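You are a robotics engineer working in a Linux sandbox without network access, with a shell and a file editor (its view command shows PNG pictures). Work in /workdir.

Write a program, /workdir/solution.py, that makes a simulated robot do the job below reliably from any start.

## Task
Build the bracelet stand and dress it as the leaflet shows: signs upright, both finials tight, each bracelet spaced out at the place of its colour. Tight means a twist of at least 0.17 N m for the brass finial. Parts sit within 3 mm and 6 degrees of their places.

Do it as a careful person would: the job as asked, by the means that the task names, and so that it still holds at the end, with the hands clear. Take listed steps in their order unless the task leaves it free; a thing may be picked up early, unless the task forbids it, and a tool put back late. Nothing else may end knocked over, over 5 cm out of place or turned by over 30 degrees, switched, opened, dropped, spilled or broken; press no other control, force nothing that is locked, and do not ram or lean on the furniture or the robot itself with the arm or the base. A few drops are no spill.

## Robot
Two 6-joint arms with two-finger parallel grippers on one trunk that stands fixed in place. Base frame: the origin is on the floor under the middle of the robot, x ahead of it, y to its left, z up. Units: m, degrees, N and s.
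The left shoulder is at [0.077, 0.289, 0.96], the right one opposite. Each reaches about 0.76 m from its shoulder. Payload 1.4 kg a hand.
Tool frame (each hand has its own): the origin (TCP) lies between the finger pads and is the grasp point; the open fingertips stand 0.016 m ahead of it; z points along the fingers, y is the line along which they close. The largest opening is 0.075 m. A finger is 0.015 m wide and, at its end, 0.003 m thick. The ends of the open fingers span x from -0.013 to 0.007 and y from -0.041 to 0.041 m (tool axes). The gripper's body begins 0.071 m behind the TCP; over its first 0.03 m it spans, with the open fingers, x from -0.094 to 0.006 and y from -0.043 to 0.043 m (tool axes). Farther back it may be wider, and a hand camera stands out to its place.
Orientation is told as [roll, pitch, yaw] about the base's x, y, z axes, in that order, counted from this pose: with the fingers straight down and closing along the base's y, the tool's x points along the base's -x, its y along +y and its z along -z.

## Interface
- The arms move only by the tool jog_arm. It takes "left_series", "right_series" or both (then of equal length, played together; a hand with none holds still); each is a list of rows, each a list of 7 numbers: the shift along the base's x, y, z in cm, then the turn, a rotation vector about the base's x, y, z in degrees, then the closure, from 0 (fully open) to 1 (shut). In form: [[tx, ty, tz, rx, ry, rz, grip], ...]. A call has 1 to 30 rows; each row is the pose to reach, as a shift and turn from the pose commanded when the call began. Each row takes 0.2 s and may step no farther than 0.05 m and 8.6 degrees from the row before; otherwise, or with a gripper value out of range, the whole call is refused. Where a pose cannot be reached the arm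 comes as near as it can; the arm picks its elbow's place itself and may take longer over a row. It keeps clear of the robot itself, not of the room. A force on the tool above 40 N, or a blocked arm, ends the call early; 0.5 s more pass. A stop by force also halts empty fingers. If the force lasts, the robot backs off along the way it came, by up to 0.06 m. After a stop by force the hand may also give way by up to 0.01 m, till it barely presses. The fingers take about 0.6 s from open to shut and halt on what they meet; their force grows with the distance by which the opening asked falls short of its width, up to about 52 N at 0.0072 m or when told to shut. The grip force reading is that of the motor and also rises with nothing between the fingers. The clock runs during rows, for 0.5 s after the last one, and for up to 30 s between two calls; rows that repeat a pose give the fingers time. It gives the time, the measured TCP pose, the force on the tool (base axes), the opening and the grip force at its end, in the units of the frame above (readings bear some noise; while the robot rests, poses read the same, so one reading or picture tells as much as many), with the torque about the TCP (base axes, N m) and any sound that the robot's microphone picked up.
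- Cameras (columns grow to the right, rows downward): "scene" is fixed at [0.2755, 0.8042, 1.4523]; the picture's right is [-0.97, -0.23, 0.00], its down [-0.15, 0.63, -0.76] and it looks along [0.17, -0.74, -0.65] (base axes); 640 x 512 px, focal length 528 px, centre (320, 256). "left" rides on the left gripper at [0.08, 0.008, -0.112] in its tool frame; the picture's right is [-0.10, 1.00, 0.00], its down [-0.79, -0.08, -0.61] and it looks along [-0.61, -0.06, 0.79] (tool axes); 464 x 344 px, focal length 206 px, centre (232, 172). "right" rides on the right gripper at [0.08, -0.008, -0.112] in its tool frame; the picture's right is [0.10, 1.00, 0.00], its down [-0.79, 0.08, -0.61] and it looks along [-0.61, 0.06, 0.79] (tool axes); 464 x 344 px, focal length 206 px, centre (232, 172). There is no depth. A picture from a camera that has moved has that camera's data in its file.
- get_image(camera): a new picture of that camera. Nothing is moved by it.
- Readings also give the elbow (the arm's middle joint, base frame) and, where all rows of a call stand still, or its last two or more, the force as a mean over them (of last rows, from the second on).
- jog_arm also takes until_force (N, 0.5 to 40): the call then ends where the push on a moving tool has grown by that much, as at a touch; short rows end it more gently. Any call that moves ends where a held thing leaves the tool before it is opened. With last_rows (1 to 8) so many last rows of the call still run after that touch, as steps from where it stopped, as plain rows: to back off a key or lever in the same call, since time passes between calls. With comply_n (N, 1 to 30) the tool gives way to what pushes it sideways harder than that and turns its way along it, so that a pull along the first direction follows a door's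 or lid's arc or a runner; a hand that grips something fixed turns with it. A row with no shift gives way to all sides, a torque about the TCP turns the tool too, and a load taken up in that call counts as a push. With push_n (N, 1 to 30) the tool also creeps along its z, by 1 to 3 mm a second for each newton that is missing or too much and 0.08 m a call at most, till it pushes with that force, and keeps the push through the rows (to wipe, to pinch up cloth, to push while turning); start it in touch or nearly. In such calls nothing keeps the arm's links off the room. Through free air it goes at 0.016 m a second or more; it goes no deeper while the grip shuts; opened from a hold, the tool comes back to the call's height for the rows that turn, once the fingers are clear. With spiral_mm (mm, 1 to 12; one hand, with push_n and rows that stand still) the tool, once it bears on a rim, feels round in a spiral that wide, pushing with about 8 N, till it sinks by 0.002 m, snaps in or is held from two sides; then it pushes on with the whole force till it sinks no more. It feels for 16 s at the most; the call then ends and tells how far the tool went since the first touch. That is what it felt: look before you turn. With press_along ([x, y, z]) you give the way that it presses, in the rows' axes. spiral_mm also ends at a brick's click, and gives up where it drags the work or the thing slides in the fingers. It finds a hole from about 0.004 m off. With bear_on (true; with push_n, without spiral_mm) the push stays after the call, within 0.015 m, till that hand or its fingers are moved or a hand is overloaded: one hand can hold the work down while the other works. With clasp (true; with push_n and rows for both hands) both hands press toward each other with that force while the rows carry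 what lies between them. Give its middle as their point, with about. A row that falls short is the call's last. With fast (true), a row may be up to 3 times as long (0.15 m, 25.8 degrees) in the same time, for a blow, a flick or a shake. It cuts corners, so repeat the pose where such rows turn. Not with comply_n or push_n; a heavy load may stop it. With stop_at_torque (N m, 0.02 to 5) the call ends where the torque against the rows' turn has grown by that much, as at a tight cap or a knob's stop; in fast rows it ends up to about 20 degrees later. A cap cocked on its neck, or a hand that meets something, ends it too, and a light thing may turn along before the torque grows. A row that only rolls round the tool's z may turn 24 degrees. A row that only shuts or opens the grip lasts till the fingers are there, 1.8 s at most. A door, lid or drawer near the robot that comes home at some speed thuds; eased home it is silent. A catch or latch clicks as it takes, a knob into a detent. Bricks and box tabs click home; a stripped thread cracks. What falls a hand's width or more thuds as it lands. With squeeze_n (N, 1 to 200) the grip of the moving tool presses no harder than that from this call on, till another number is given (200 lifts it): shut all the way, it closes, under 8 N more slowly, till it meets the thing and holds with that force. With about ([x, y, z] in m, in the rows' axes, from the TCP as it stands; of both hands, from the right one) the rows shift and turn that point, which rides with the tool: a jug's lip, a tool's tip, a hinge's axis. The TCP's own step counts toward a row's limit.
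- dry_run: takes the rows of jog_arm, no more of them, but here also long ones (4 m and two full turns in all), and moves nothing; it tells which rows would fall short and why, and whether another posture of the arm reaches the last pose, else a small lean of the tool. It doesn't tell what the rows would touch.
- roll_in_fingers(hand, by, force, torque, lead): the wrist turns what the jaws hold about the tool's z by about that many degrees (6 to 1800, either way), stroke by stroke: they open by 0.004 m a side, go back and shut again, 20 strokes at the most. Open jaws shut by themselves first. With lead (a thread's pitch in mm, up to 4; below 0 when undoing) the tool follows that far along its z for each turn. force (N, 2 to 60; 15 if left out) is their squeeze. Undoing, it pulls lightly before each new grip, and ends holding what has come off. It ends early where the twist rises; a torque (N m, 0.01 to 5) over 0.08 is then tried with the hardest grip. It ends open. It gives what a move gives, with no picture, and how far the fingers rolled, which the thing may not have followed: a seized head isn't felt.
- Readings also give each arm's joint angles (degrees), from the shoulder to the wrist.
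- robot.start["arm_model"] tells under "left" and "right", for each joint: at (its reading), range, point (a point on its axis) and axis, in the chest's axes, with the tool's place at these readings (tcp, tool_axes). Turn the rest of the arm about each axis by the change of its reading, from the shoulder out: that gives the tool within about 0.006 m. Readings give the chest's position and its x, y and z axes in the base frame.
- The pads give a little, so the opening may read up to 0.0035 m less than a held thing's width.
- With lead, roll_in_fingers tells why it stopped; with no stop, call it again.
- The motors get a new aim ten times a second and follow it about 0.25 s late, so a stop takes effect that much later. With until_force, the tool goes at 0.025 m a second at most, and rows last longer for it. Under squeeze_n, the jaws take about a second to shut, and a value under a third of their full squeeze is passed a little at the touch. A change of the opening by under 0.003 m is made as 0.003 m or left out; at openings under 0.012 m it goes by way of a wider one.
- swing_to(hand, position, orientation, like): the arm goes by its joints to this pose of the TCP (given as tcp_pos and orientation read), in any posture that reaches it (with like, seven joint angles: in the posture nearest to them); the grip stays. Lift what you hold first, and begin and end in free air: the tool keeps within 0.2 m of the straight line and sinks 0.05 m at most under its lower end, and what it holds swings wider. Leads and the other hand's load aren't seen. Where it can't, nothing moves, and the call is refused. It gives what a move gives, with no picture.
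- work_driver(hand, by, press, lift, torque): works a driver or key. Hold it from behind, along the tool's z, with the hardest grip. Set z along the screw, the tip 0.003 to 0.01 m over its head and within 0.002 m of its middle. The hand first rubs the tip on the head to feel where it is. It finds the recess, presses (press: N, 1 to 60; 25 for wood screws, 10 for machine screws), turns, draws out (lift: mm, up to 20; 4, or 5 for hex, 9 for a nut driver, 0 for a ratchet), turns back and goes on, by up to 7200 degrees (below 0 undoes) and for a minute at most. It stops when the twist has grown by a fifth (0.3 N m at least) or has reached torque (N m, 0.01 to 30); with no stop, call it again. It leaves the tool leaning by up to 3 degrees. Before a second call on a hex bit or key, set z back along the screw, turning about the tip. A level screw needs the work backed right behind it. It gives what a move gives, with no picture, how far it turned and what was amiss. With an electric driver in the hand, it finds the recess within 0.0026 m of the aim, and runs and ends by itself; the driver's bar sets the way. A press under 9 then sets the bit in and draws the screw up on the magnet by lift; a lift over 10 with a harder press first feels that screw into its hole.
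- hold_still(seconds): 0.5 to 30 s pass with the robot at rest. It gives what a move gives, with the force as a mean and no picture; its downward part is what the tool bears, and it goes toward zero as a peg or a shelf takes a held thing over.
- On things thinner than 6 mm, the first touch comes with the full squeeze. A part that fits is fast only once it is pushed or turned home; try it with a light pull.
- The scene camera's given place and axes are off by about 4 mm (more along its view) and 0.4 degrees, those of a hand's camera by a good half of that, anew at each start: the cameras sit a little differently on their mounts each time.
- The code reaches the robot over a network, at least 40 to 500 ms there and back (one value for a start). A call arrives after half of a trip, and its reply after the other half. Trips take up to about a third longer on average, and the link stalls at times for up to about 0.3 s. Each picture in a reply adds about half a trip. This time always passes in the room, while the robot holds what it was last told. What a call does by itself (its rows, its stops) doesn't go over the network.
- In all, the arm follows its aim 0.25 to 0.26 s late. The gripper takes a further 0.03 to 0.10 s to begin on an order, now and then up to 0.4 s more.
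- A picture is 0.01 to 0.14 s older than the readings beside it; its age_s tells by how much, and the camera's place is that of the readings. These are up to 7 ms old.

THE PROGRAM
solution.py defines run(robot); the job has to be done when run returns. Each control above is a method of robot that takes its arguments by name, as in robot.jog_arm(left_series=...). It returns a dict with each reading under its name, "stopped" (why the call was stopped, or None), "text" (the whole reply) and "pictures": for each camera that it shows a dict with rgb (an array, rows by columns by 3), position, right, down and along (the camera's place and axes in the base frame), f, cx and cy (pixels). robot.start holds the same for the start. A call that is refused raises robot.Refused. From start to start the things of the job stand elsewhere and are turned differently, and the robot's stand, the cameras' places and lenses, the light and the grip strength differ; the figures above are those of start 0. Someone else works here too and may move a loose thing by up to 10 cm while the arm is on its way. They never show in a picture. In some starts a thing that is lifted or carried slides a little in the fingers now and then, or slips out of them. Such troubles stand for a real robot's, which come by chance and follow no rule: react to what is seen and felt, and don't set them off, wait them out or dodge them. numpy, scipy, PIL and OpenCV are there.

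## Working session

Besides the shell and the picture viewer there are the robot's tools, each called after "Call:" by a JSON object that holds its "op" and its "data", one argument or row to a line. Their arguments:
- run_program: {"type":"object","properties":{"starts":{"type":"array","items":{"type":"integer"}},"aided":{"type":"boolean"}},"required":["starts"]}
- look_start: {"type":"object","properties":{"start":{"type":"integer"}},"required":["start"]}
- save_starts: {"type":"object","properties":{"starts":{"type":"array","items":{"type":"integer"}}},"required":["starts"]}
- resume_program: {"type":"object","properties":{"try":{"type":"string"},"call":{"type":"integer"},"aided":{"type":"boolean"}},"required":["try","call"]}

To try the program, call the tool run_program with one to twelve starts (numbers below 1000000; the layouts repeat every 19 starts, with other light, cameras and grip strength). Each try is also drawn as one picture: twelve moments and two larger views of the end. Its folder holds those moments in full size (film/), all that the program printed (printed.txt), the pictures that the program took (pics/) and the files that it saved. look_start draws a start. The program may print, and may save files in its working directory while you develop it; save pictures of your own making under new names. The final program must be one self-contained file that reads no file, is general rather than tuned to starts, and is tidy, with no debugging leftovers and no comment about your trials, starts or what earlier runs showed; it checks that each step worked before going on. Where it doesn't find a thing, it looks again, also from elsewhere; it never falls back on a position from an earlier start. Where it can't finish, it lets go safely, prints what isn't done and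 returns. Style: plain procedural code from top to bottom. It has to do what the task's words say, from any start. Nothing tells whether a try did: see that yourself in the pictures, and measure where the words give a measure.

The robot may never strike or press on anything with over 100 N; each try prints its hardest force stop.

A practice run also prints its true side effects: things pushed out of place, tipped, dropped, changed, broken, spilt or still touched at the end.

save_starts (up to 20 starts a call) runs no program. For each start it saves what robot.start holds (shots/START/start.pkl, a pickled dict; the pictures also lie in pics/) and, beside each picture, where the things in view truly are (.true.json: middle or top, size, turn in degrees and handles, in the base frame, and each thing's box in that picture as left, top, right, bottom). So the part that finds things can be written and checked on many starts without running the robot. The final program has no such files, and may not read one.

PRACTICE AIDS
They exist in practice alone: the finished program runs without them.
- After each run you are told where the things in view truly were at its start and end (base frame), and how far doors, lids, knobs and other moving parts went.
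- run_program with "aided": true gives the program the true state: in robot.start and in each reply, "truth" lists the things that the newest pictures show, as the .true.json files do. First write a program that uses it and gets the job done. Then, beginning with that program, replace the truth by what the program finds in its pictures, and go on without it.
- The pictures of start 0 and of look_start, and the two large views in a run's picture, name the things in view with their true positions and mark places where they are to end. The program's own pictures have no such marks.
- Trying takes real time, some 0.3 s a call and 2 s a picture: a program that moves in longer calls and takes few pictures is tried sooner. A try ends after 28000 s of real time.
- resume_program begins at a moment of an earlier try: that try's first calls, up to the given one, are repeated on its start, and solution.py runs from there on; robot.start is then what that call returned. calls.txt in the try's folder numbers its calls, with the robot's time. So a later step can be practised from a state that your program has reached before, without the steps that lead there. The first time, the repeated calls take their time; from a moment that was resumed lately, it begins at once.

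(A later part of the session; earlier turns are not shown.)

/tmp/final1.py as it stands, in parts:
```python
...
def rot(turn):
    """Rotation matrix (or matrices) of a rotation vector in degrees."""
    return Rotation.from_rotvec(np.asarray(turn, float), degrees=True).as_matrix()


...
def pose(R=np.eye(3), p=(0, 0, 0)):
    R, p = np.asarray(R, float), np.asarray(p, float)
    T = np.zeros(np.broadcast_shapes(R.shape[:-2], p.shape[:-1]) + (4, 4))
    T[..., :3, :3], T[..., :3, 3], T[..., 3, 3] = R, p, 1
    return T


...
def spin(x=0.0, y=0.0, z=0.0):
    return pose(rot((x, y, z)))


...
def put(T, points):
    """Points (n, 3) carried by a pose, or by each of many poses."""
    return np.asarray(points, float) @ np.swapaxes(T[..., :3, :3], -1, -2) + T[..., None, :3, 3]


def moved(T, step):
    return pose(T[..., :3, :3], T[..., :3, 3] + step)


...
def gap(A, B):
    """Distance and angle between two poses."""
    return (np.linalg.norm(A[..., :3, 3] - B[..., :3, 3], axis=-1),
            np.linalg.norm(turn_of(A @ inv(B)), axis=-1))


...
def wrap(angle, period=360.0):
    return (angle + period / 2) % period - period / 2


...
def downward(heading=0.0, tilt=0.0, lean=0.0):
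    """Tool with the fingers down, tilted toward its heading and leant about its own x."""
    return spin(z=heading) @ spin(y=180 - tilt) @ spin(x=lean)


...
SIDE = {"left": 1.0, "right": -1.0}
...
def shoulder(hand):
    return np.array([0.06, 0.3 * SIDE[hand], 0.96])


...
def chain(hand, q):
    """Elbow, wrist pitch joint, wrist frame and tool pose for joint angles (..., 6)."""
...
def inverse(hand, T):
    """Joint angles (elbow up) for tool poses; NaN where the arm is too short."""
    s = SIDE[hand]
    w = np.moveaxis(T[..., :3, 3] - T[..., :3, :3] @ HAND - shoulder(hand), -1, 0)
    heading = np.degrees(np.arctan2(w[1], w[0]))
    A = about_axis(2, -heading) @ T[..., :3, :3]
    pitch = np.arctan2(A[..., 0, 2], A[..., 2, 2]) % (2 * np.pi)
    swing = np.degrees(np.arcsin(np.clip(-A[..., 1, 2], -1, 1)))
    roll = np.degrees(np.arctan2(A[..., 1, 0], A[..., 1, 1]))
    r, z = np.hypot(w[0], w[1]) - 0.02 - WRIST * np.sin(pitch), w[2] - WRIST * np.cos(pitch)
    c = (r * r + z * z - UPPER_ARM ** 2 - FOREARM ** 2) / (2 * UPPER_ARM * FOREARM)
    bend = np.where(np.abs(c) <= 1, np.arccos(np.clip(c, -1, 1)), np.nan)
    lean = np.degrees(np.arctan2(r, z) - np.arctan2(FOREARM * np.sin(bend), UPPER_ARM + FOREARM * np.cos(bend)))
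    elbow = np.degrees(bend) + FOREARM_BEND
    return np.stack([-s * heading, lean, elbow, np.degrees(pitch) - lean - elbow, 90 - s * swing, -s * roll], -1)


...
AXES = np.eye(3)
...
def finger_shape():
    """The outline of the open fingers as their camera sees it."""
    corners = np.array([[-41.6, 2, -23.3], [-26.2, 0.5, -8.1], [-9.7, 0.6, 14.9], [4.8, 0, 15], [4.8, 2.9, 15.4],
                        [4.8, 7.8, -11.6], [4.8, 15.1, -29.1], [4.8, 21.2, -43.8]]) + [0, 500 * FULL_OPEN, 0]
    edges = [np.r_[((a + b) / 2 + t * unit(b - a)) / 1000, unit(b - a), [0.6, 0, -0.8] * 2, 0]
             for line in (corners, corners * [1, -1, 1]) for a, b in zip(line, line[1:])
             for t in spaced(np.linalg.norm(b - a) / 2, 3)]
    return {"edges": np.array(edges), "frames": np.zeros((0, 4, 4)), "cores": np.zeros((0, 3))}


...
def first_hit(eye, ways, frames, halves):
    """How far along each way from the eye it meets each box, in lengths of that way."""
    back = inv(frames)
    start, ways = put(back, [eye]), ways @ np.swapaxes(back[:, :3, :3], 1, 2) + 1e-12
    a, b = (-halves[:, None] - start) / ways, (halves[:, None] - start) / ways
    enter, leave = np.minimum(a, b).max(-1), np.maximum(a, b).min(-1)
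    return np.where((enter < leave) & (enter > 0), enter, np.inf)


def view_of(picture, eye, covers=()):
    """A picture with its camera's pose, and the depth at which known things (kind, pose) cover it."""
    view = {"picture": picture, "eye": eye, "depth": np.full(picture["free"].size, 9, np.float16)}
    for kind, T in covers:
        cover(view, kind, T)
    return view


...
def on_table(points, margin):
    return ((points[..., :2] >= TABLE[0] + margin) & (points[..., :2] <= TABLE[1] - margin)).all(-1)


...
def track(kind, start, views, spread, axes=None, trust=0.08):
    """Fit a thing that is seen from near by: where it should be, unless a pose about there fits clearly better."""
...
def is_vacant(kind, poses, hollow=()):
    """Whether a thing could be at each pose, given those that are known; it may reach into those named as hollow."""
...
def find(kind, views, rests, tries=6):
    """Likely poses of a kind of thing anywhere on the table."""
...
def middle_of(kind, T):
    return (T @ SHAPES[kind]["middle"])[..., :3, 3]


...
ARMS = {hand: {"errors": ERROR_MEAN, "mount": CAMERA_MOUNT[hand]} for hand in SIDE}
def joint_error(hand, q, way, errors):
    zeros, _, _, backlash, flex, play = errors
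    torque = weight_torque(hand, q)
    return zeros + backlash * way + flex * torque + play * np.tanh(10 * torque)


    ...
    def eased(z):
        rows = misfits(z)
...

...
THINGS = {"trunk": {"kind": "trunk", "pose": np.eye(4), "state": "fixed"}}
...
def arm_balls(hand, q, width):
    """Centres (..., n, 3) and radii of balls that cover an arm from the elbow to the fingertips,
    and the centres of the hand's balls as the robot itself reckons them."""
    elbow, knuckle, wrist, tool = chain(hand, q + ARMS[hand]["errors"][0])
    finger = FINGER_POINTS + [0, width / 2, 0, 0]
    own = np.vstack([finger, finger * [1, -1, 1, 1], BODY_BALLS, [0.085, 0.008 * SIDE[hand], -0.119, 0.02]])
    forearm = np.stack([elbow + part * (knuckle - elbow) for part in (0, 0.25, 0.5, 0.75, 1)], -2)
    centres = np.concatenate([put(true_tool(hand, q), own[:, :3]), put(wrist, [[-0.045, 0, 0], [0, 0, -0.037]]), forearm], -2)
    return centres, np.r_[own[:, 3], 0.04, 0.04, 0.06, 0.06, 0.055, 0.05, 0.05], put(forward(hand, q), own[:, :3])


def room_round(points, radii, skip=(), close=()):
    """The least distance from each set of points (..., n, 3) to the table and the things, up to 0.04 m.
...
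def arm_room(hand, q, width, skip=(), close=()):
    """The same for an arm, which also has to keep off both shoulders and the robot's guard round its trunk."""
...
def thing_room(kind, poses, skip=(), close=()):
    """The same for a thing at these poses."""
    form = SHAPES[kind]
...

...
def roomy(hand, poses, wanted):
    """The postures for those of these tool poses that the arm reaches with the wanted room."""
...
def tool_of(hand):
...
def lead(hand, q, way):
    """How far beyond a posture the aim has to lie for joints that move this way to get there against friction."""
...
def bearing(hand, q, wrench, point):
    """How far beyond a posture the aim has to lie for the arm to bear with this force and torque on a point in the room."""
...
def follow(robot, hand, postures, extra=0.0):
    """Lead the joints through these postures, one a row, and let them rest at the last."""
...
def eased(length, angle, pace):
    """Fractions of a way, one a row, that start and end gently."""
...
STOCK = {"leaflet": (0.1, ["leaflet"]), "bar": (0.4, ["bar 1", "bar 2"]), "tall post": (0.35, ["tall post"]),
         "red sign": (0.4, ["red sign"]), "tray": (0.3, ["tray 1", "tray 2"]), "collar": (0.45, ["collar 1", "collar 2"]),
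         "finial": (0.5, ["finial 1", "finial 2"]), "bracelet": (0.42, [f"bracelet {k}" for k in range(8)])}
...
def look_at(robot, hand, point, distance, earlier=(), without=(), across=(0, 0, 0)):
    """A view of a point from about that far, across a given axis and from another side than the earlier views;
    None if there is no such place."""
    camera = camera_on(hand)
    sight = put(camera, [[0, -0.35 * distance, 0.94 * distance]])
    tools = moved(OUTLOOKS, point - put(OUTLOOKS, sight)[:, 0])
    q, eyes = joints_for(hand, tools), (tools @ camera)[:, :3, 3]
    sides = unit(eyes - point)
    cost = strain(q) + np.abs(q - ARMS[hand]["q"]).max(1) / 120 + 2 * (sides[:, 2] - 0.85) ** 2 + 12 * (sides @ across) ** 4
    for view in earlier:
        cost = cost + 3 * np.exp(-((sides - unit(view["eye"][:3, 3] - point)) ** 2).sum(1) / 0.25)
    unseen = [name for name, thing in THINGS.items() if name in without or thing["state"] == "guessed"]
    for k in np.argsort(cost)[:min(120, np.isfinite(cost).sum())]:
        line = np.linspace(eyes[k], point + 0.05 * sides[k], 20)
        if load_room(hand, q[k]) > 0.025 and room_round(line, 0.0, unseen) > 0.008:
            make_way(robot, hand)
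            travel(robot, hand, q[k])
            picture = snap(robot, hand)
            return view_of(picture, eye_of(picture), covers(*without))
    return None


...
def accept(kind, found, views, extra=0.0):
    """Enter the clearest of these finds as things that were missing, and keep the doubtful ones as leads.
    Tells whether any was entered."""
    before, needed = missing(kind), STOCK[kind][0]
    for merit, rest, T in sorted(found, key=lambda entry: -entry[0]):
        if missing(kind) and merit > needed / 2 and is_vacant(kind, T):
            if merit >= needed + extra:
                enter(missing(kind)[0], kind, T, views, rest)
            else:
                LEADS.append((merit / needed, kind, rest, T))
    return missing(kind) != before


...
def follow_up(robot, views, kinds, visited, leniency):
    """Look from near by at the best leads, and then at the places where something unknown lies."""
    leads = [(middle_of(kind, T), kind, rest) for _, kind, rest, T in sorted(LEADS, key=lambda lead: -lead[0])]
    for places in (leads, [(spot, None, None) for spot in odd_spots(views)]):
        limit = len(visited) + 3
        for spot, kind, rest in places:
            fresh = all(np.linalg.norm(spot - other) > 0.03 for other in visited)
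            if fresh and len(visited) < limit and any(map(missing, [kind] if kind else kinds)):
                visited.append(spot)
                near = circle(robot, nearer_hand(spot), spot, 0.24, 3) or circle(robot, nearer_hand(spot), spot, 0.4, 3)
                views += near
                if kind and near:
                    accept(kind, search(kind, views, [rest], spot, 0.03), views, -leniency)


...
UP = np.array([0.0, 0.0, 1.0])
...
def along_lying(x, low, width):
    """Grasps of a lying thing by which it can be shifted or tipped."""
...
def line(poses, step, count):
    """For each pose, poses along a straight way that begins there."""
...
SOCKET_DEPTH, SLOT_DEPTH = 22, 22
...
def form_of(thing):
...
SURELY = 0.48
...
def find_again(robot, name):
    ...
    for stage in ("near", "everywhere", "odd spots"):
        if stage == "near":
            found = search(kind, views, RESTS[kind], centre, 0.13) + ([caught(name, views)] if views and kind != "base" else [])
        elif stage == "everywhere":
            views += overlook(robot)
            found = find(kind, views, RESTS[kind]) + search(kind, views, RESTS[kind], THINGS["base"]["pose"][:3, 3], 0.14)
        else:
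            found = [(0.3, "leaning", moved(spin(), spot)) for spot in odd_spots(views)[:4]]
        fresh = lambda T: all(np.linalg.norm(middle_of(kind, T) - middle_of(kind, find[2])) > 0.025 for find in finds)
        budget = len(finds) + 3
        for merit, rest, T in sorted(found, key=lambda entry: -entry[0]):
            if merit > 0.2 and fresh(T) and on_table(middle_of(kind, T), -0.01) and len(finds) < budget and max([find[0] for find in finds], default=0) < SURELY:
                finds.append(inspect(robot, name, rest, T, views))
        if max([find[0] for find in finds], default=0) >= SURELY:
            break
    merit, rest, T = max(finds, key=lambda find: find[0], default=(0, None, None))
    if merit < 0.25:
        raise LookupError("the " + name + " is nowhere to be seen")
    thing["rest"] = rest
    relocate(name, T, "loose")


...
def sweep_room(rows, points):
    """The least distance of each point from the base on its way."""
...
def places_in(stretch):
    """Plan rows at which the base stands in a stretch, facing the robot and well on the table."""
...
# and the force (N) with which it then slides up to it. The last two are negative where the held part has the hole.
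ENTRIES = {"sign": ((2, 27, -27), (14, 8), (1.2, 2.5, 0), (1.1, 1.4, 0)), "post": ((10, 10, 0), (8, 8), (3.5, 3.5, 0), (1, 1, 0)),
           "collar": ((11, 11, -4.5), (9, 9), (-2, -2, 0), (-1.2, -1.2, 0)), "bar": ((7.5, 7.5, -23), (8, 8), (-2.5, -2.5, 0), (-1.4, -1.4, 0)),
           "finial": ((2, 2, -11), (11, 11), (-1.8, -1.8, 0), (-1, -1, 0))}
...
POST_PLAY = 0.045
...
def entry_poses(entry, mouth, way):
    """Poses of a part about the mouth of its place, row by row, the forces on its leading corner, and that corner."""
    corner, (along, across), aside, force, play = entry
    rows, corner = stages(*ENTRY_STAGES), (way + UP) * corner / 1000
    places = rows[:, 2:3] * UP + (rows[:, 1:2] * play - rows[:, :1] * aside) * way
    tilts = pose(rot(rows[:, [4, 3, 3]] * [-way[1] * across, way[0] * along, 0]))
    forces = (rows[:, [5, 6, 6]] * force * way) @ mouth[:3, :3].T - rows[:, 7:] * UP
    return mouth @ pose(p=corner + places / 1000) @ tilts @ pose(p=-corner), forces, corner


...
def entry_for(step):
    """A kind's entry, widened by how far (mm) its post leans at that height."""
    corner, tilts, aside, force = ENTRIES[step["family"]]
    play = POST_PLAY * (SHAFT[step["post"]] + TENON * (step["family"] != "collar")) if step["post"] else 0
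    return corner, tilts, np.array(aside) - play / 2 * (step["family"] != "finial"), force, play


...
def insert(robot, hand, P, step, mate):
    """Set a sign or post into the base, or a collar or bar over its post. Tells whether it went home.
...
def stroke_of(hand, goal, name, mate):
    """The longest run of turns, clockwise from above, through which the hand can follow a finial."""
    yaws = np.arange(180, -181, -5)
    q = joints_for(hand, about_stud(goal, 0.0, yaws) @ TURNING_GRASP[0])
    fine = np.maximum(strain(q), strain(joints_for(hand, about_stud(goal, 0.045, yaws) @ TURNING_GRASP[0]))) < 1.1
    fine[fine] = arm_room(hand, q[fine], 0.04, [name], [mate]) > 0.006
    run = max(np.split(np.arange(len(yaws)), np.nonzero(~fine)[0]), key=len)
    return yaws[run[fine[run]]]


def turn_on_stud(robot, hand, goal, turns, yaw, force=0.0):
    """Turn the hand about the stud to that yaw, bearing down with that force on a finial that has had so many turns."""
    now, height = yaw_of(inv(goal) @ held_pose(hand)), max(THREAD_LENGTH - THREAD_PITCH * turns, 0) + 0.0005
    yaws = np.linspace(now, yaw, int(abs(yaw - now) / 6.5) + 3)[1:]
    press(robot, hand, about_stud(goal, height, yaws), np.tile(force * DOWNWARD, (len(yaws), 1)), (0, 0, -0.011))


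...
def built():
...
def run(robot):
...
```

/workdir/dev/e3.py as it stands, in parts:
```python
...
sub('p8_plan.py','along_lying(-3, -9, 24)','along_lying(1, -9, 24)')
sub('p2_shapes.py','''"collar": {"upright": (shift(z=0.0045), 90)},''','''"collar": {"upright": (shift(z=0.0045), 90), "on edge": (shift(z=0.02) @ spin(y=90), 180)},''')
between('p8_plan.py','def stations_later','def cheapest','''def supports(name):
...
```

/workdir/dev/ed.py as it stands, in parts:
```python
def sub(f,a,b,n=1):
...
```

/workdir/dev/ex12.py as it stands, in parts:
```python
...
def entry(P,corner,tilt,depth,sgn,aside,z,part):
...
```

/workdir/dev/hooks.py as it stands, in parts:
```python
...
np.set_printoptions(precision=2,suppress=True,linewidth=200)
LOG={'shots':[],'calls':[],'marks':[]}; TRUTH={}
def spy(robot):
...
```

```bash
cd /workdir/dev; cp -r src /tmp/src_bak15; grep -n "wrap(" src/*.py *.py | head; grep -n "dbg(" src/*.py | cut -c1-170; awk 'length>150 {print FILENAME": "FNR": "length}' src/*.py
```

```text
src/p1_arm.py:72:def wrap(angle, period=360.0):
cal3.py:9:    print(' |',s,'%.0fs'%(time.time()-t),None if B is None else ((B-T)[:3,3]*1000,'%.2f'%wrap(yaw_of(B)-yaw_of(T))))
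cmpw.py:13:        a=abs(wrap(yaw_of(t['pose']@inv(D@w['pose'])),per)) if per>1 else 0
dbg6.py:13:            sc=sum(S[r]); print(s,r,T[:2,3],[(int(j),round(d[j]*1000),int((sc>sc[j]).sum()) if j<600 else -1, round(wrap(yaw_of(H[r][j])-yaw_of(T),180))) for j in i[:3]])
hooks.py:54:        d,t=min(c,key=lambda e:np.linalg.norm(e[0])); print('  TRUE',step['part'],fmt(d*1000),'yaw %.0f tilt %s'%(wrap(t['yaw']-yaw_of(B),90),t['tilt']))
lay.py:6:        if 'base' in n: o=' base(%d,%d,%d)'%(c[0]*1e3,c[1]*1e3,wrap(t['yaw']+90))+o
lay.py:8:        if 'velvet' in n: o+=' bar(%d,%d,%d d%d)'%(c[0]*1e3,c[1]*1e3,wrap(t['yaw'],180),d*1e3)
replay2.py:21:        ang=abs(wrap(yaw_of(t['pose']@inv(D@w['pose'])),per)) if per>1 else 0
ringev.py:11:    a=(inv(place)@S)[:3,0]; yaw=wrap(np.degrees(np.arctan2(a[1],a[0])),180); y=1000*miss_of(step,S)[0]
ringev.py:19:        u=np.radians(wrap(d['bar']['yaw']-90,180)+90); u=np.array([np.cos(u),np.sin(u),0]); ty=1000*((np.array(d['ring']['centre'])-d['bar']['centre'])@u-step['place'][1,3]); tyaw=wrap(d['ring']['yaw']-d['bar']['yaw'],90)
src/p7_look.py:216:                dbg("follow", kind, rest, spot, len(near))
src/p9_carry.py:41:    dbg("sunk", off(held_pose(hand), P))
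src/p9_carry.py:70:    dbg("hold", slides[best], merits[best], merits[0], arm["width"])
src/p9_carry.py:97:    dbg("take", name, key, P[:3, 3], "tool z", (P @ G)[:3, 2])
src/p9_carry.py:101:        dbg("seen", off(seen, P), merit)
src/p9_carry.py:109:        dbg("at", err(hand, P @ G))
src/p9_carry.py:111:        dbg("width", arm["width"], width)
src/p9_carry.py:173:    dbg("push", name, hand, thing["pose"][:2, 3], step, tools[0][:3, 2])
src/p9_carry.py:176:    dbg("seen", off(seen, thing["pose"]), merit)
src/p9_carry.py:181:            dbg("pushing", err(hand, T))
src/p9_carry.py:224:    dbg("park", name, hand, g, rest, P[:2, 3])
src/p9_carry.py:229:        dbg("down", off(held_pose(hand), P))
src/p9_carry.py:283:    dbg("   fits", *[f"{fit[1]} {fit[0]:.2f}" for fit in sorted(fits, key=lambda fit: -fit[0])[:4]])
src/p9_carry.py:312:        dbg("stayed", name, off(T, thing["pose"]), merit)
src/p9_carry.py:329:                dbg("candidate", name, merit, rest, middle_of(kind, T), "->", *finds[-1][:2], middle_of(kind, finds[-1][2]))
src/p9_carry.py:337:    dbg("FOUND", name)
src/p9_carry.py:354:            dbg("LOST", arm["held"], held_pose(hand)[:3, 3])
src/pa_base.py:63:    dbg("slide", start, goal, {n: round(1000 * v) for n, v in zip(names, lack(rows)) if v > 0})
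src/pa_base.py:94:    dbg("base", (plan_of(T) - plan_of(THINGS["base"]["pose"])) * [1000, 1000, 1], round(merit, 2))
src/pa_base.py:111:    dbg("at", err(hand, B @ G), hand, width, count, len(rows))
src/pa_base.py:113:    dbg("width", arm["width"], width)
src/pa_base.py:124:        dbg("lag", off(held_pose(hand), level @ on_plan(path[part[-1]])))
src/pa_base.py:147:                dbg("tray", off(track("tray", tray["pose"], views, [5, 5, 0.3, 0.1, 0.1, 4], trust=0.02)[0], tray["pose"]))
src/pa_base.py:189:            dbg("MARK", "face")
src/pb_fit.py:45:    dbg("ways", np.array(costs))
src/pb_fit.py:54:    dbg("catch", way[:2], (put(inv(mouth) @ held_pose(hand), [corner])[0] - corner) * 1000)
src/pb_fit.py:58:        dbg("   ..", reached * 1000, turn_of(inv(mouth) @ held_pose(hand)))
src/pb_fit.py:80:    dbg("base", off(offset @ thing["pose"], thing["pose"]), share, count)
src/pb_fit.py:83:        dbg("mate", off(seen @ shift(z=SHAFT.get(mate, 0) / 1000), thing["pose"] @ shift(z=SHAFT.get(mate, 0) / 1000)), merit)
src/pb_fit.py:127:        dbg("hung", off(held_pose(hand), goal), bias * 1000)
src/pb_fit.py:138:    dbg("mouth", off(held_pose(hand), moved(goal, out)))
src/pc_screw.py:18:    dbg("pull", off(held_pose(hand), start), stayed, rose)
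src/pc_screw.py:64:    dbg("tighten", hand, stops)
src/pc_screw.py:88:                dbg("   turn", step["turns"], off(held_pose(hand), about_stud(goal, 0, [stop])[0]), arm["twist"])
src/pd_job.py:73:        dbg("MARK", "hover " + step["part"], hand, P)
src/pd_job.py:149:    dbg("CHECK", step["by"], 1000 * miss_of(step, inv(offset) @ seen), skew_of(step, inv(offset) @ seen), merit, fits[0][1], fits[-1][1])
src/pd_job.py:175:    dbg("TRUE", step)
src/pd_job.py:223:        dbg("MARK", "step " + todo[0]["part"], todo)
src/p8_plan.py: 206: 152
src/p8_plan.py: 207: 187
src/p9_carry.py: 7: 151
src/p9_carry.py: 327: 161
src/pa_base.py: 58: 162
src/pb_fit.py: 43: 151
```

```bash
cd /workdir/dev; awk 'length>140 && !/dbg\(/ {print FILENAME":"FNR": "$0}' src/*.py; cat ed.py; grep -n "mouth" src/pb_fit.py src/pc_screw.py | grep -v dbg | cut -c1-60
```

```text
src/p3_vision.py:180:         profile = profile + cv2.remap(picture["smooth"], where[..., 0], where[..., 1], cv2.INTER_LINEAR, borderMode=cv2.BORDER_REPLICATE) / 3
src/p5_room.py:120:     high = roomy(hand, np.array([moved(downward(SIDE[hand] * heading, tilt), shoulder(hand) + rot(SIDE[hand] * heading * AXES[2]) @ [reach, 0, 0.12])
src/p6_move.py:102:             legs = [a + eased(np.abs(b - a).max() / 180, 0, 0.007 + 0.6 * wanted)[:, None] * (b - a) for a, b in zip([start] + corners, corners)]
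src/p7_look.py:17: OUTLOOKS = np.array([downward(heading, tilt, lean) for heading in range(-135, 136, 15) for tilt in range(-15, 61, 15) for lean in (-25, 0, 25)])
src/p7_look.py:164:         fits = {kind: [settle_on(kind, T, best_views(views, T), [1.5, 1.5, 0.5, 0, 0, 1]) for T in slots] for kind in ("cream sign", "black sign")}
src/p8_plan.py:34:               along_lying(0, -1.3, 54) + [grasp for yaw in (90, -90) for grasp in pinches(spin(y=90) @ spin(z=yaw), 0, -1.3, (0, 25, 45), 54)],
src/p8_plan.py:126:     return min([(key, first[key][0] + second[key][0]) for key in first if key in second], key=lambda entry: entry[1], default=(None, np.inf))
src/p8_plan.py:146:             room = np.minimum(room_round(points, 0.0, [name, "table"]), sweep_room(keep_clear, points.reshape(-1, 3)).reshape(len(poses), -1).min(1))
src/p8_plan.py:198:     rows = [(sign, "base", [SLOT_X, SLOT_Y[sign], 27 - SLOT_DEPTH], 0, SLOT_DEPTH, 12 * UP) for sign in ("black sign", "red sign", "cream sign")]
src/p8_plan.py:203:     rows += [(colour + " bracelet", "bar", [SOCKET_X[post], y, top[post] + HUB / 2 - 1000 * SAG[2]], 90, 0, (np.sign(y) * 150 - y) * AXES[1])
src/p8_plan.py:206:     return [{"part": part, "family": part.split()[-1], "mate": mate, "post": posts(mate, place[0]), "place": moved(spin(z=yaw), np.array(place) / 1000),
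src/p8_plan.py:207:              "depth": depth / 1000, "out": (depth * UP + clear) / 1000, "by": None, "passed": 0, "tries": 0, "turns": 0.0, "resisted": 0} for part, mate, place, yaw, depth, clear in rows]
src/p9_carry.py:7: SLIDES = np.array([[x, 0, z, 0, turn, 0] for x in range(-9, 10, 3) for z in range(-4, 19, 2) for turn in (-32, -22, -14, -8, -4, 0, 4, 8, 14, 22, 32)])
src/p9_carry.py:27:     follow(robot, hand, postures, np.array([bearing(hand, q, wrench, put(P, [point])[0]) for q, wrench, P in zip(postures, wrenches, poses)]))
src/p9_carry.py:145:     ahead = {("collar", "upright"): -0.003, ("bracelet", "lying"): 0.012}.get((thing["kind"], thing["rest"]), ((points - middle) @ way).min() - 0.014)
src/p9_carry.py:263:     return on_table(middle_of(kind, T), -0.01) and borne and not sunk and is_vacant(kind, T, STOCK["tray"][1] + built() * (rest == "caught"))
src/p9_carry.py:327:             if merit > 0.2 and fresh(T) and on_table(middle_of(kind, T), -0.01) and len(finds) < budget and max([find[0] for find in finds], default=0) < SURELY:
src/pa_base.py:58:     goal = min(places_in(stretch), key=lambda goal: price([goal]) + 40 * max(goal[0] - stretch[0] - 0.01, 0) + 300 * goal[1] ** 2 + np.hypot(*(goal - start)[:2]))
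src/pa_base.py:79:                 strokes.append((count - 15 * (costs[:count].mean() + price) - 3 * THINGS["base"]["tried"].count((hand, g)), (hand, g), count))
src/pb_fit.py:8:            "collar": ((11, 11, -4.5), (9, 9), (-2, -2, 0), (-1.2, -1.2, 0)), "bar": ((7.5, 7.5, -23), (8, 8), (-2.5, -2.5, 0), (-1.4, -1.4, 0)),
src/pb_fit.py:43:         room = min(arm_room(hand, q, ARMS[hand]["width"], [post]).min(), thing_room(THINGS[ARMS[hand]["held"]]["kind"], poses, [post or "base"]).min())
src/pd_job.py:147:     fits = [track(form_of(thing), offset @ T, [view], spread, offset @ pose(place[:3, :3], middle_of(thing["kind"], T)), trust) for T in starts]
src/pd_job.py:157:     centre, hand = middle_of(THINGS[name]["kind"], THINGS[name]["pose"]), min(SIDE, key=lambda hand: gap(tool_of(hand), THINGS[name]["pose"])[0])
def sub(f,a,b,n=1):
    f='/workdir/dev/src/'+f if '/' not in f else f
    s=open(f).read(); assert s.count(a)==n,(f,a,s.count(a)); open(f,'w').write(s.replace(a,b))
def between(f,a,b,new):
    f='/workdir/dev/src/'+f; s=open(f).read(); assert s.count(a)==1,(f,a,s.count(a)); i=s.index(a); j=s.index(b,i) if b else len(s); open(f,'w').write(s[:i]+new+s[j:])
src/pb_fit.py:27:def entry_poses(entry, mouth, way):
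src/pb_fit.py:28:    """Poses of a part about the mouth of i
src/pb_fit.py:33:    forces = (rows[:, [5, 6, 6]] * force * 
src/pb_fit.py:34:    return mouth @ pose(p=corner + places /
src/pb_fit.py:37:def best_ways(hand, entry, mouth, post):
src/pb_fit.py:41:        poses = entry_poses(entry, mouth, w
src/pb_fit.py:49:def catch(robot, hand, entry, mouth, way):
src/pb_fit.py:52:    poses, forces, corner = entry_poses(ent
src/pb_fit.py:57:        reached = put(inv(mouth) @ held_pos
src/pb_fit.py:91:def enter_mouth(robot, hand, goal, step):
src/pb_fit.py:93:    entry, mouth = entry_for(step), goal @ 
src/pb_fit.py:94:    if not (ways := best_ways(hand, entry, 
src/pb_fit.py:97:        carry(robot, hand, mouth @ shift(z=
src/pb_fit.py:98:    return catch(robot, hand, entry, mouth,
src/pb_fit.py:105:    return enter_mouth(robot, hand, goal, 
src/pc_screw.py:27:    height = sink(robot, hand, goal, 3) i
```

```bash
cd /workdir/dev; cat > /tmp/e.py <<'EOF'
import sys; sys.path.insert(0,'/workdir/dev')
from ed import *
import re
sub('p1_arm.py','''def wrap(angle, period=360.0):
    return (angle + period / 2) % period - period / 2


''','')
h=open('hooks.py').read(); h=h.replace("LOG={'shots'","def wrap(angle, period=360.0): return (angle + period / 2) % period - period / 2\nLOG={'shots'",1); open('hooks.py','w').write(h)
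sub('p1_arm.py','swing = np.degrees(np.arcsin','sway = np.degrees(np.arcsin'); sub('p1_arm.py','90 - s * swing','90 - s * sway')
sub('p2_shapes.py','for line in (corners, corners * [1, -1, 1]) for a, b in zip(line, line[1:])','for side in (corners, corners * [1, -1, 1]) for a, b in zip(side, side[1:])')
for f in ('p2_shapes.py',):
    s=open('src/'+f).read(); s=re.sub(r'\bmouth\(', 'hole(', s); open('src/'+f,'w').write(s)
sub('p3_vision.py','enter, leave = np.minimum','meet, leave = np.minimum'); sub('p3_vision.py','np.where((enter < leave) & (enter > 0), enter, np.inf)','np.where((meet < leave) & (meet > 0), meet, np.inf)')
sub('p3_vision.py','def view_of(picture, eye, covers=()):','def view_of(picture, eye, known=()):'); sub('p3_vision.py','for kind, T in covers:','for kind, T in known:')
sub('p3_vision.py','''        profile = profile + cv2.remap(picture["smooth"], where[..., 0], where[..., 1], cv2.INTER_LINEAR, borderMode=cv2.BORDER_REPLICATE) / 3
''','''        strip = cv2.remap(picture["smooth"], where[..., 0], where[..., 1], cv2.INTER_LINEAR, borderMode=cv2.BORDER_REPLICATE)
        profile = profile + strip / 3
''')
sub('p4_calib.py','zeros, _, _, backlash, flex, play = errors','zeros, _, _, backlash, flex, slack = errors'); sub('p4_calib.py','+ play * np.tanh','+ slack * np.tanh')
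sub('p5_room.py','elbow, knuckle, wrist, tool = chain(hand, q + ARMS','elbow, knuckle, wrist, _ = chain(hand, q + ARMS')
sub('p5_room.py','''    high = roomy(hand, np.array([moved(downward(SIDE[hand] * heading, tilt), shoulder(hand) + rot(SIDE[hand] * heading * AXES[2]) @ [reach, 0, 0.12])
                                 for heading in range(-75, 51, 25) for reach, tilt in ((0.26, 25), (0.42, 40))]), wanted)
''','''    high = roomy(hand, np.array([moved(downward(heading, tilt), shoulder(hand) + rot(heading * AXES[2]) @ [reach, 0, 0.12])
                                 for heading in SIDE[hand] * np.arange(-75, 51, 25) for reach, tilt in ((0.26, 25), (0.42, 40))]), wanted)
''')
sub('p6_move.py','''            legs = [a + eased(np.abs(b - a).max() / 180, 0, 0.007 + 0.6 * wanted)[:, None] * (b - a) for a, b in zip([start] + corners, corners)]
''','''            pace = 0.007 + 0.6 * wanted
            legs = [a + eased(np.abs(b - a).max() / 180, 0, pace)[:, None] * (b - a) for a, b in zip([start] + corners, corners)]
''')
sub('p7_look.py','for heading in range(-135, 136, 15) for tilt in range(-15, 61, 15) for lean','for heading in range(-135, 136, 15)\n                     for tilt in range(-15, 61, 15) for lean')
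sub('p7_look.py','for T in slots] for kind in ("cream sign", "black sign")}','for T in slots]\n                for kind in ("cream sign", "black sign")}')
sub('p7_look.py','line = np.linspace(eyes[k]','ray = np.linspace(eyes[k]'); sub('p7_look.py','room_round(line, 0.0, unseen)','room_round(ray, 0.0, unseen)')
sub('p7_look.py','key=lambda lead: -lead[0]','key=lambda entry: -entry[0]')
sub('p8_plan.py','along_lying(0, -1.3, 54) + [grasp for yaw in (90, -90) for grasp','along_lying(0, -1.3, 54)\n              + [grasp for yaw in (90, -90) for grasp')
sub('p8_plan.py','''    return min([(key, first[key][0] + second[key][0]) for key in first if key in second], key=lambda entry: entry[1], default=(None, np.inf))
''','''    costs = [(key, first[key][0] + second[key][0]) for key in first if key in second]
    return min(costs, key=lambda entry: entry[1], default=(None, np.inf))
''')
sub('p8_plan.py','''            room = np.minimum(room_round(points, 0.0, [name, "table"]), sweep_room(keep_clear, points.reshape(-1, 3)).reshape(len(poses), -1).min(1))
''','''            off_way = sweep_room(keep_clear, points.reshape(-1, 3)).reshape(len(poses), -1).min(1)
            room = np.minimum(room_round(points, 0.0, [name, "table"]), off_way)
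''')
sub('p8_plan.py','0, SLOT_DEPTH, 12 * UP) for sign in','0, SLOT_DEPTH, 12 * UP)\n            for sign in')
sub('p8_plan.py','''90, 0, (np.sign(y) * 150 - y) * AXES[1])
             for colour''','''90, 0,
              (np.sign(y) * 150 - y) * AXES[1]) for colour''')
sub('p8_plan.py','''"post": posts(mate, place[0]), "place": moved(spin(z=yaw), np.array(place) / 1000),
             "depth": depth / 1000, "out": (depth * UP + clear) / 1000, "by": None, "passed": 0, "tries": 0, "turns": 0.0, "resisted": 0} for part, mate, place, yaw, depth, clear in rows]''','''"post": posts(mate, place[0]),
             "place": moved(spin(z=yaw), np.array(place) / 1000), "depth": depth / 1000, "out": (depth * UP + clear) / 1000,
             "by": None, "passed": 0, "tries": 0, "attempt": 0, "turns": 0.0, "resisted": 0}
            for part, mate, place, yaw, depth, clear in rows]''')
sub('p9_carry.py','for z in range(-4, 19, 2) for turn in','for z in range(-4, 19, 2)\n                   for turn in')
sub('p9_carry.py','''    follow(robot, hand, postures, np.array([bearing(hand, q, wrench, put(P, [point])[0]) for q, wrench, P in zip(postures, wrenches, poses)]))
''','''    beyond = [bearing(hand, q, wrench, put(P, [point])[0]) for q, wrench, P in zip(postures, wrenches, poses)]
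    follow(robot, hand, postures, np.array(beyond))
''')
sub('p9_carry.py','''    ahead = {("collar", "upright"): -0.003, ("bracelet", "lying"): 0.012}.get((thing["kind"], thing["rest"]), ((points - middle) @ way).min() - 0.014)
''','''    behind = ((points - middle) @ way).min() - 0.014
    ahead = {("collar", "upright"): -0.003, ("bracelet", "lying"): 0.012}.get((thing["kind"], thing["rest"]), behind)
''')
sub('p9_carry.py','''    return on_table(middle_of(kind, T), -0.01) and borne and not sunk and is_vacant(kind, T, STOCK["tray"][1] + built() * (rest == "caught"))
''','''    hollow = STOCK["tray"][1] + built() * (rest == "caught")
    return on_table(middle_of(kind, T), -0.01) and borne and not sunk and is_vacant(kind, T, hollow)
''')
sub('p9_carry.py','''        fresh = lambda T: all(np.linalg.norm(middle_of(kind, T) - middle_of(kind, find[2])) > 0.025 for find in finds)
        budget = len(finds) + 3
''','''        fresh = lambda T: all(np.linalg.norm(middle_of(kind, T) - middle_of(kind, entry[2])) > 0.025 for entry in finds)
        sure = lambda: any(entry[0] >= SURELY for entry in finds)
        budget = len(finds) + 3
''')
sub('p9_carry.py','and len(finds) < budget and max([find[0] for find in finds], default=0) < SURELY:','and len(finds) < budget and not sure():')
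sub('p9_carry.py','        if max([find[0] for find in finds], default=0) >= SURELY:','        if sure():')
sub('p9_carry.py','key=lambda find: find[0], default','key=lambda entry: entry[0], default')
sub('pa_base.py','''    goal = min(places_in(stretch), key=lambda goal: price([goal]) + 40 * max(goal[0] - stretch[0] - 0.01, 0) + 300 * goal[1] ** 2 + np.hypot(*(goal - start)[:2]))
''','''    awkward = lambda row: 40 * max(row[0] - stretch[0] - 0.01, 0) + 300 * row[1] ** 2 + np.hypot(*(row - start)[:2])
    goal = min(places_in(stretch), key=lambda row: price([row]) + awkward(row))
''')
sub('pa_base.py','''                strokes.append((count - 15 * (costs[:count].mean() + price) - 3 * THINGS["base"]["tried"].count((hand, g)), (hand, g), count))
''','''                merit = count - 15 * (costs[:count].mean() + price) - 3 * THINGS["base"]["tried"].count((hand, g))
                strokes.append((merit, (hand, g), count))
''')
sub('pb_fit.py','(-1.2, -1.2, 0)), "bar"','(-1.2, -1.2, 0)),\n           "bar"'); sub('pb_fit.py','(1.1, 1.4, 0)), "post"','(1.1, 1.4, 0)),\n           "post"')
sub('pb_fit.py','''        room = min(arm_room(hand, q, ARMS[hand]["width"], [post]).min(), thing_room(THINGS[ARMS[hand]["held"]]["kind"], poses, [post or "base"]).min())
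''','''        room = min(arm_room(hand, q, ARMS[hand]["width"], [post]).min(),
                   thing_room(THINGS[ARMS[hand]["held"]]["kind"], poses, [post or "base"]).min())
''')
sub('pb_fit.py','corner, (along, across), aside, force, play = entry','corner, (along, across), aside, force, lean = entry'); sub('pb_fit.py','rows[:, 1:2] * play','rows[:, 1:2] * lean')
sub('pb_fit.py','    play = POST_PLAY','    lean = POST_PLAY'); sub('pb_fit.py','np.array(aside) - play / 2 * (step["family"] != "finial"), force, play','np.array(aside) - lean / 2 * (step["family"] != "finial"), force, lean')
sub('pc_screw.py','    run = max(np.split','    longest = max(np.split'); sub('pc_screw.py','yaws[run[fine[run]]]','yaws[longest[fine[longest]]]')
sub('pc_screw.py','def turn_on_stud(robot, hand, goal, turns, yaw','def turn_on_stud(robot, hand, goal, count, yaw'); sub('pc_screw.py','THREAD_PITCH * turns','THREAD_PITCH * count')
sub('pd_job.py','''    fits = [track(form_of(thing), offset @ T, [view], spread, offset @ pose(place[:3, :3], middle_of(thing["kind"], T)), trust) for T in starts]
''','''    fits = [track(form_of(thing), offset @ T, [view], spread, offset @ pose(place[:3, :3], middle_of(thing["kind"], T)), trust)
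            for T in starts]
''')
sub('pd_job.py','''    centre, hand = middle_of(THINGS[name]["kind"], THINGS[name]["pose"]), min(SIDE, key=lambda hand: gap(tool_of(hand), THINGS[name]["pose"])[0])
''','''    centre = middle_of(THINGS[name]["kind"], THINGS[name]["pose"])
    hand = min(SIDE, key=lambda side: gap(tool_of(side), THINGS[name]["pose"])[0])
''')
EOF
python /tmp/e.py && ./build.sh && cp ../solution.py /tmp/final1.py && ./build.sh full.py && python unused.py /tmp/final1.py; grep -n "hole(" src/p2_shapes.py | cut -c1-140; cat dry.py | head -30
```

```text
2752 solution.py
2901 solution.py
max line 140 0
71:def hole(size, centre, up, material, step=4):
143:                  *[hole((21, 21), (x, 0, 0), 1, "black") for x in SOCKET_X.values()],
144:                  *[hole((5.2, 55.4), (SLOT_X, y, 0), 1, "black", 7) for y in SLOT_Y.values()]),
148:    "bar": shape(block((36, HUB, HUB), (0, 0, 0), "oak"), *[hole((15, 15), (0, 0, 23 * up), up, None) for up in (-1, 1)],
155:                    hole((5, 5), (0, 0, -11), -1, "black", 2)),
161:    "tray": shape(block((210, 72, 16), (0, 0, 0), "grey", 8), *[hole((26, 54), (x, 0, 8), 1, "grey", 8) for x in POCKET_X]),
"""kinematic dry run: dry.py layouts [drop chance] [seed]"""
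exec(open('/workdir/dev/lib.py').read())
import traceback
np.set_printoptions(precision=2,suppress=True,linewidth=200)
class R:
    class Refused(Exception): pass
OUT=[]; CH=float(sys.argv[2]) if len(sys.argv)>2 else 0; SEED=int(sys.argv[3]) if len(sys.argv)>3 else 0
def dbg(*a):
    if a[0]=='park': OUT.append('park(%s %s)'%(a[1],a[4]))
    if a[0]=='slide': OUT.append('slide(%.0f,%.0f %s)'%(a[2][0]*1000,a[2][1]*1000,a[3]))
def follow(robot,hand,postures,extra=0): ARMS[hand]['q']=postures[-1]
def relax(*a): pass
def swing(*a): pass
def grip(robot,hand,opening,squeeze=200):
    a=ARMS[hand]; a['grip']=float(np.clip(1-opening/FULL_OPEN,0,1)); a['width']=min(opening,FULL_OPEN)
def snap(*a): return None
def see_hold(*a): pass
def take(robot,name,key,station,out=LIFT):
    hand,(_,P,back,(G,width,_))=key[0],station; arm=ARMS[hand]; THINGS[name]['tried'].append(key)
    make_way(robot,hand); grip(robot,hand,width+.02); travel(robot,hand,joints_for(hand,moved(P@G,back))); glide(robot,hand,P@G)
    arm.update(held=name,hold=inv(G),grasp=station[3],grip=1.,width=width); THINGS[name]['state']='held'; glide(robot,hand,moved(P@G,out)); return True
def try_fit(robot,hand,P,step):
    name=ARMS[hand]['held']; travel(robot,hand,joints_for(hand,moved(P,THINGS['base']['pose'][:3,:3]@step['out'])@inv(ARMS[hand]['hold'])))
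    if name not in DROPPED and rng.random()<CH:
        DROPPED.add(name); a,b=THINGS[name]['pose'][:3,3],P[:3,3]; ARMS[hand]['width']=0; AT[name]=a+(b-a)*rng.uniform(.1,1); raise RuntimeError('drop')
    if step['family']!='bracelet' and not best_ways(hand,entry_for(step),P@shift(z=step['depth']),step['post']): OUT.append('NOWAY '+step['part']); return False
    carry(robot,hand,P); return True
def tighten(robot,step,mate):
    P=THINGS['base']['pose']@step['place']; hand,yaws=max([(h,stroke_of(h,P,step['by'],mate)) for h in SIDE],key=lambda s:len(s[1]))
    if len(yaws)<8: raise RuntimeError('no room to turn it')
```

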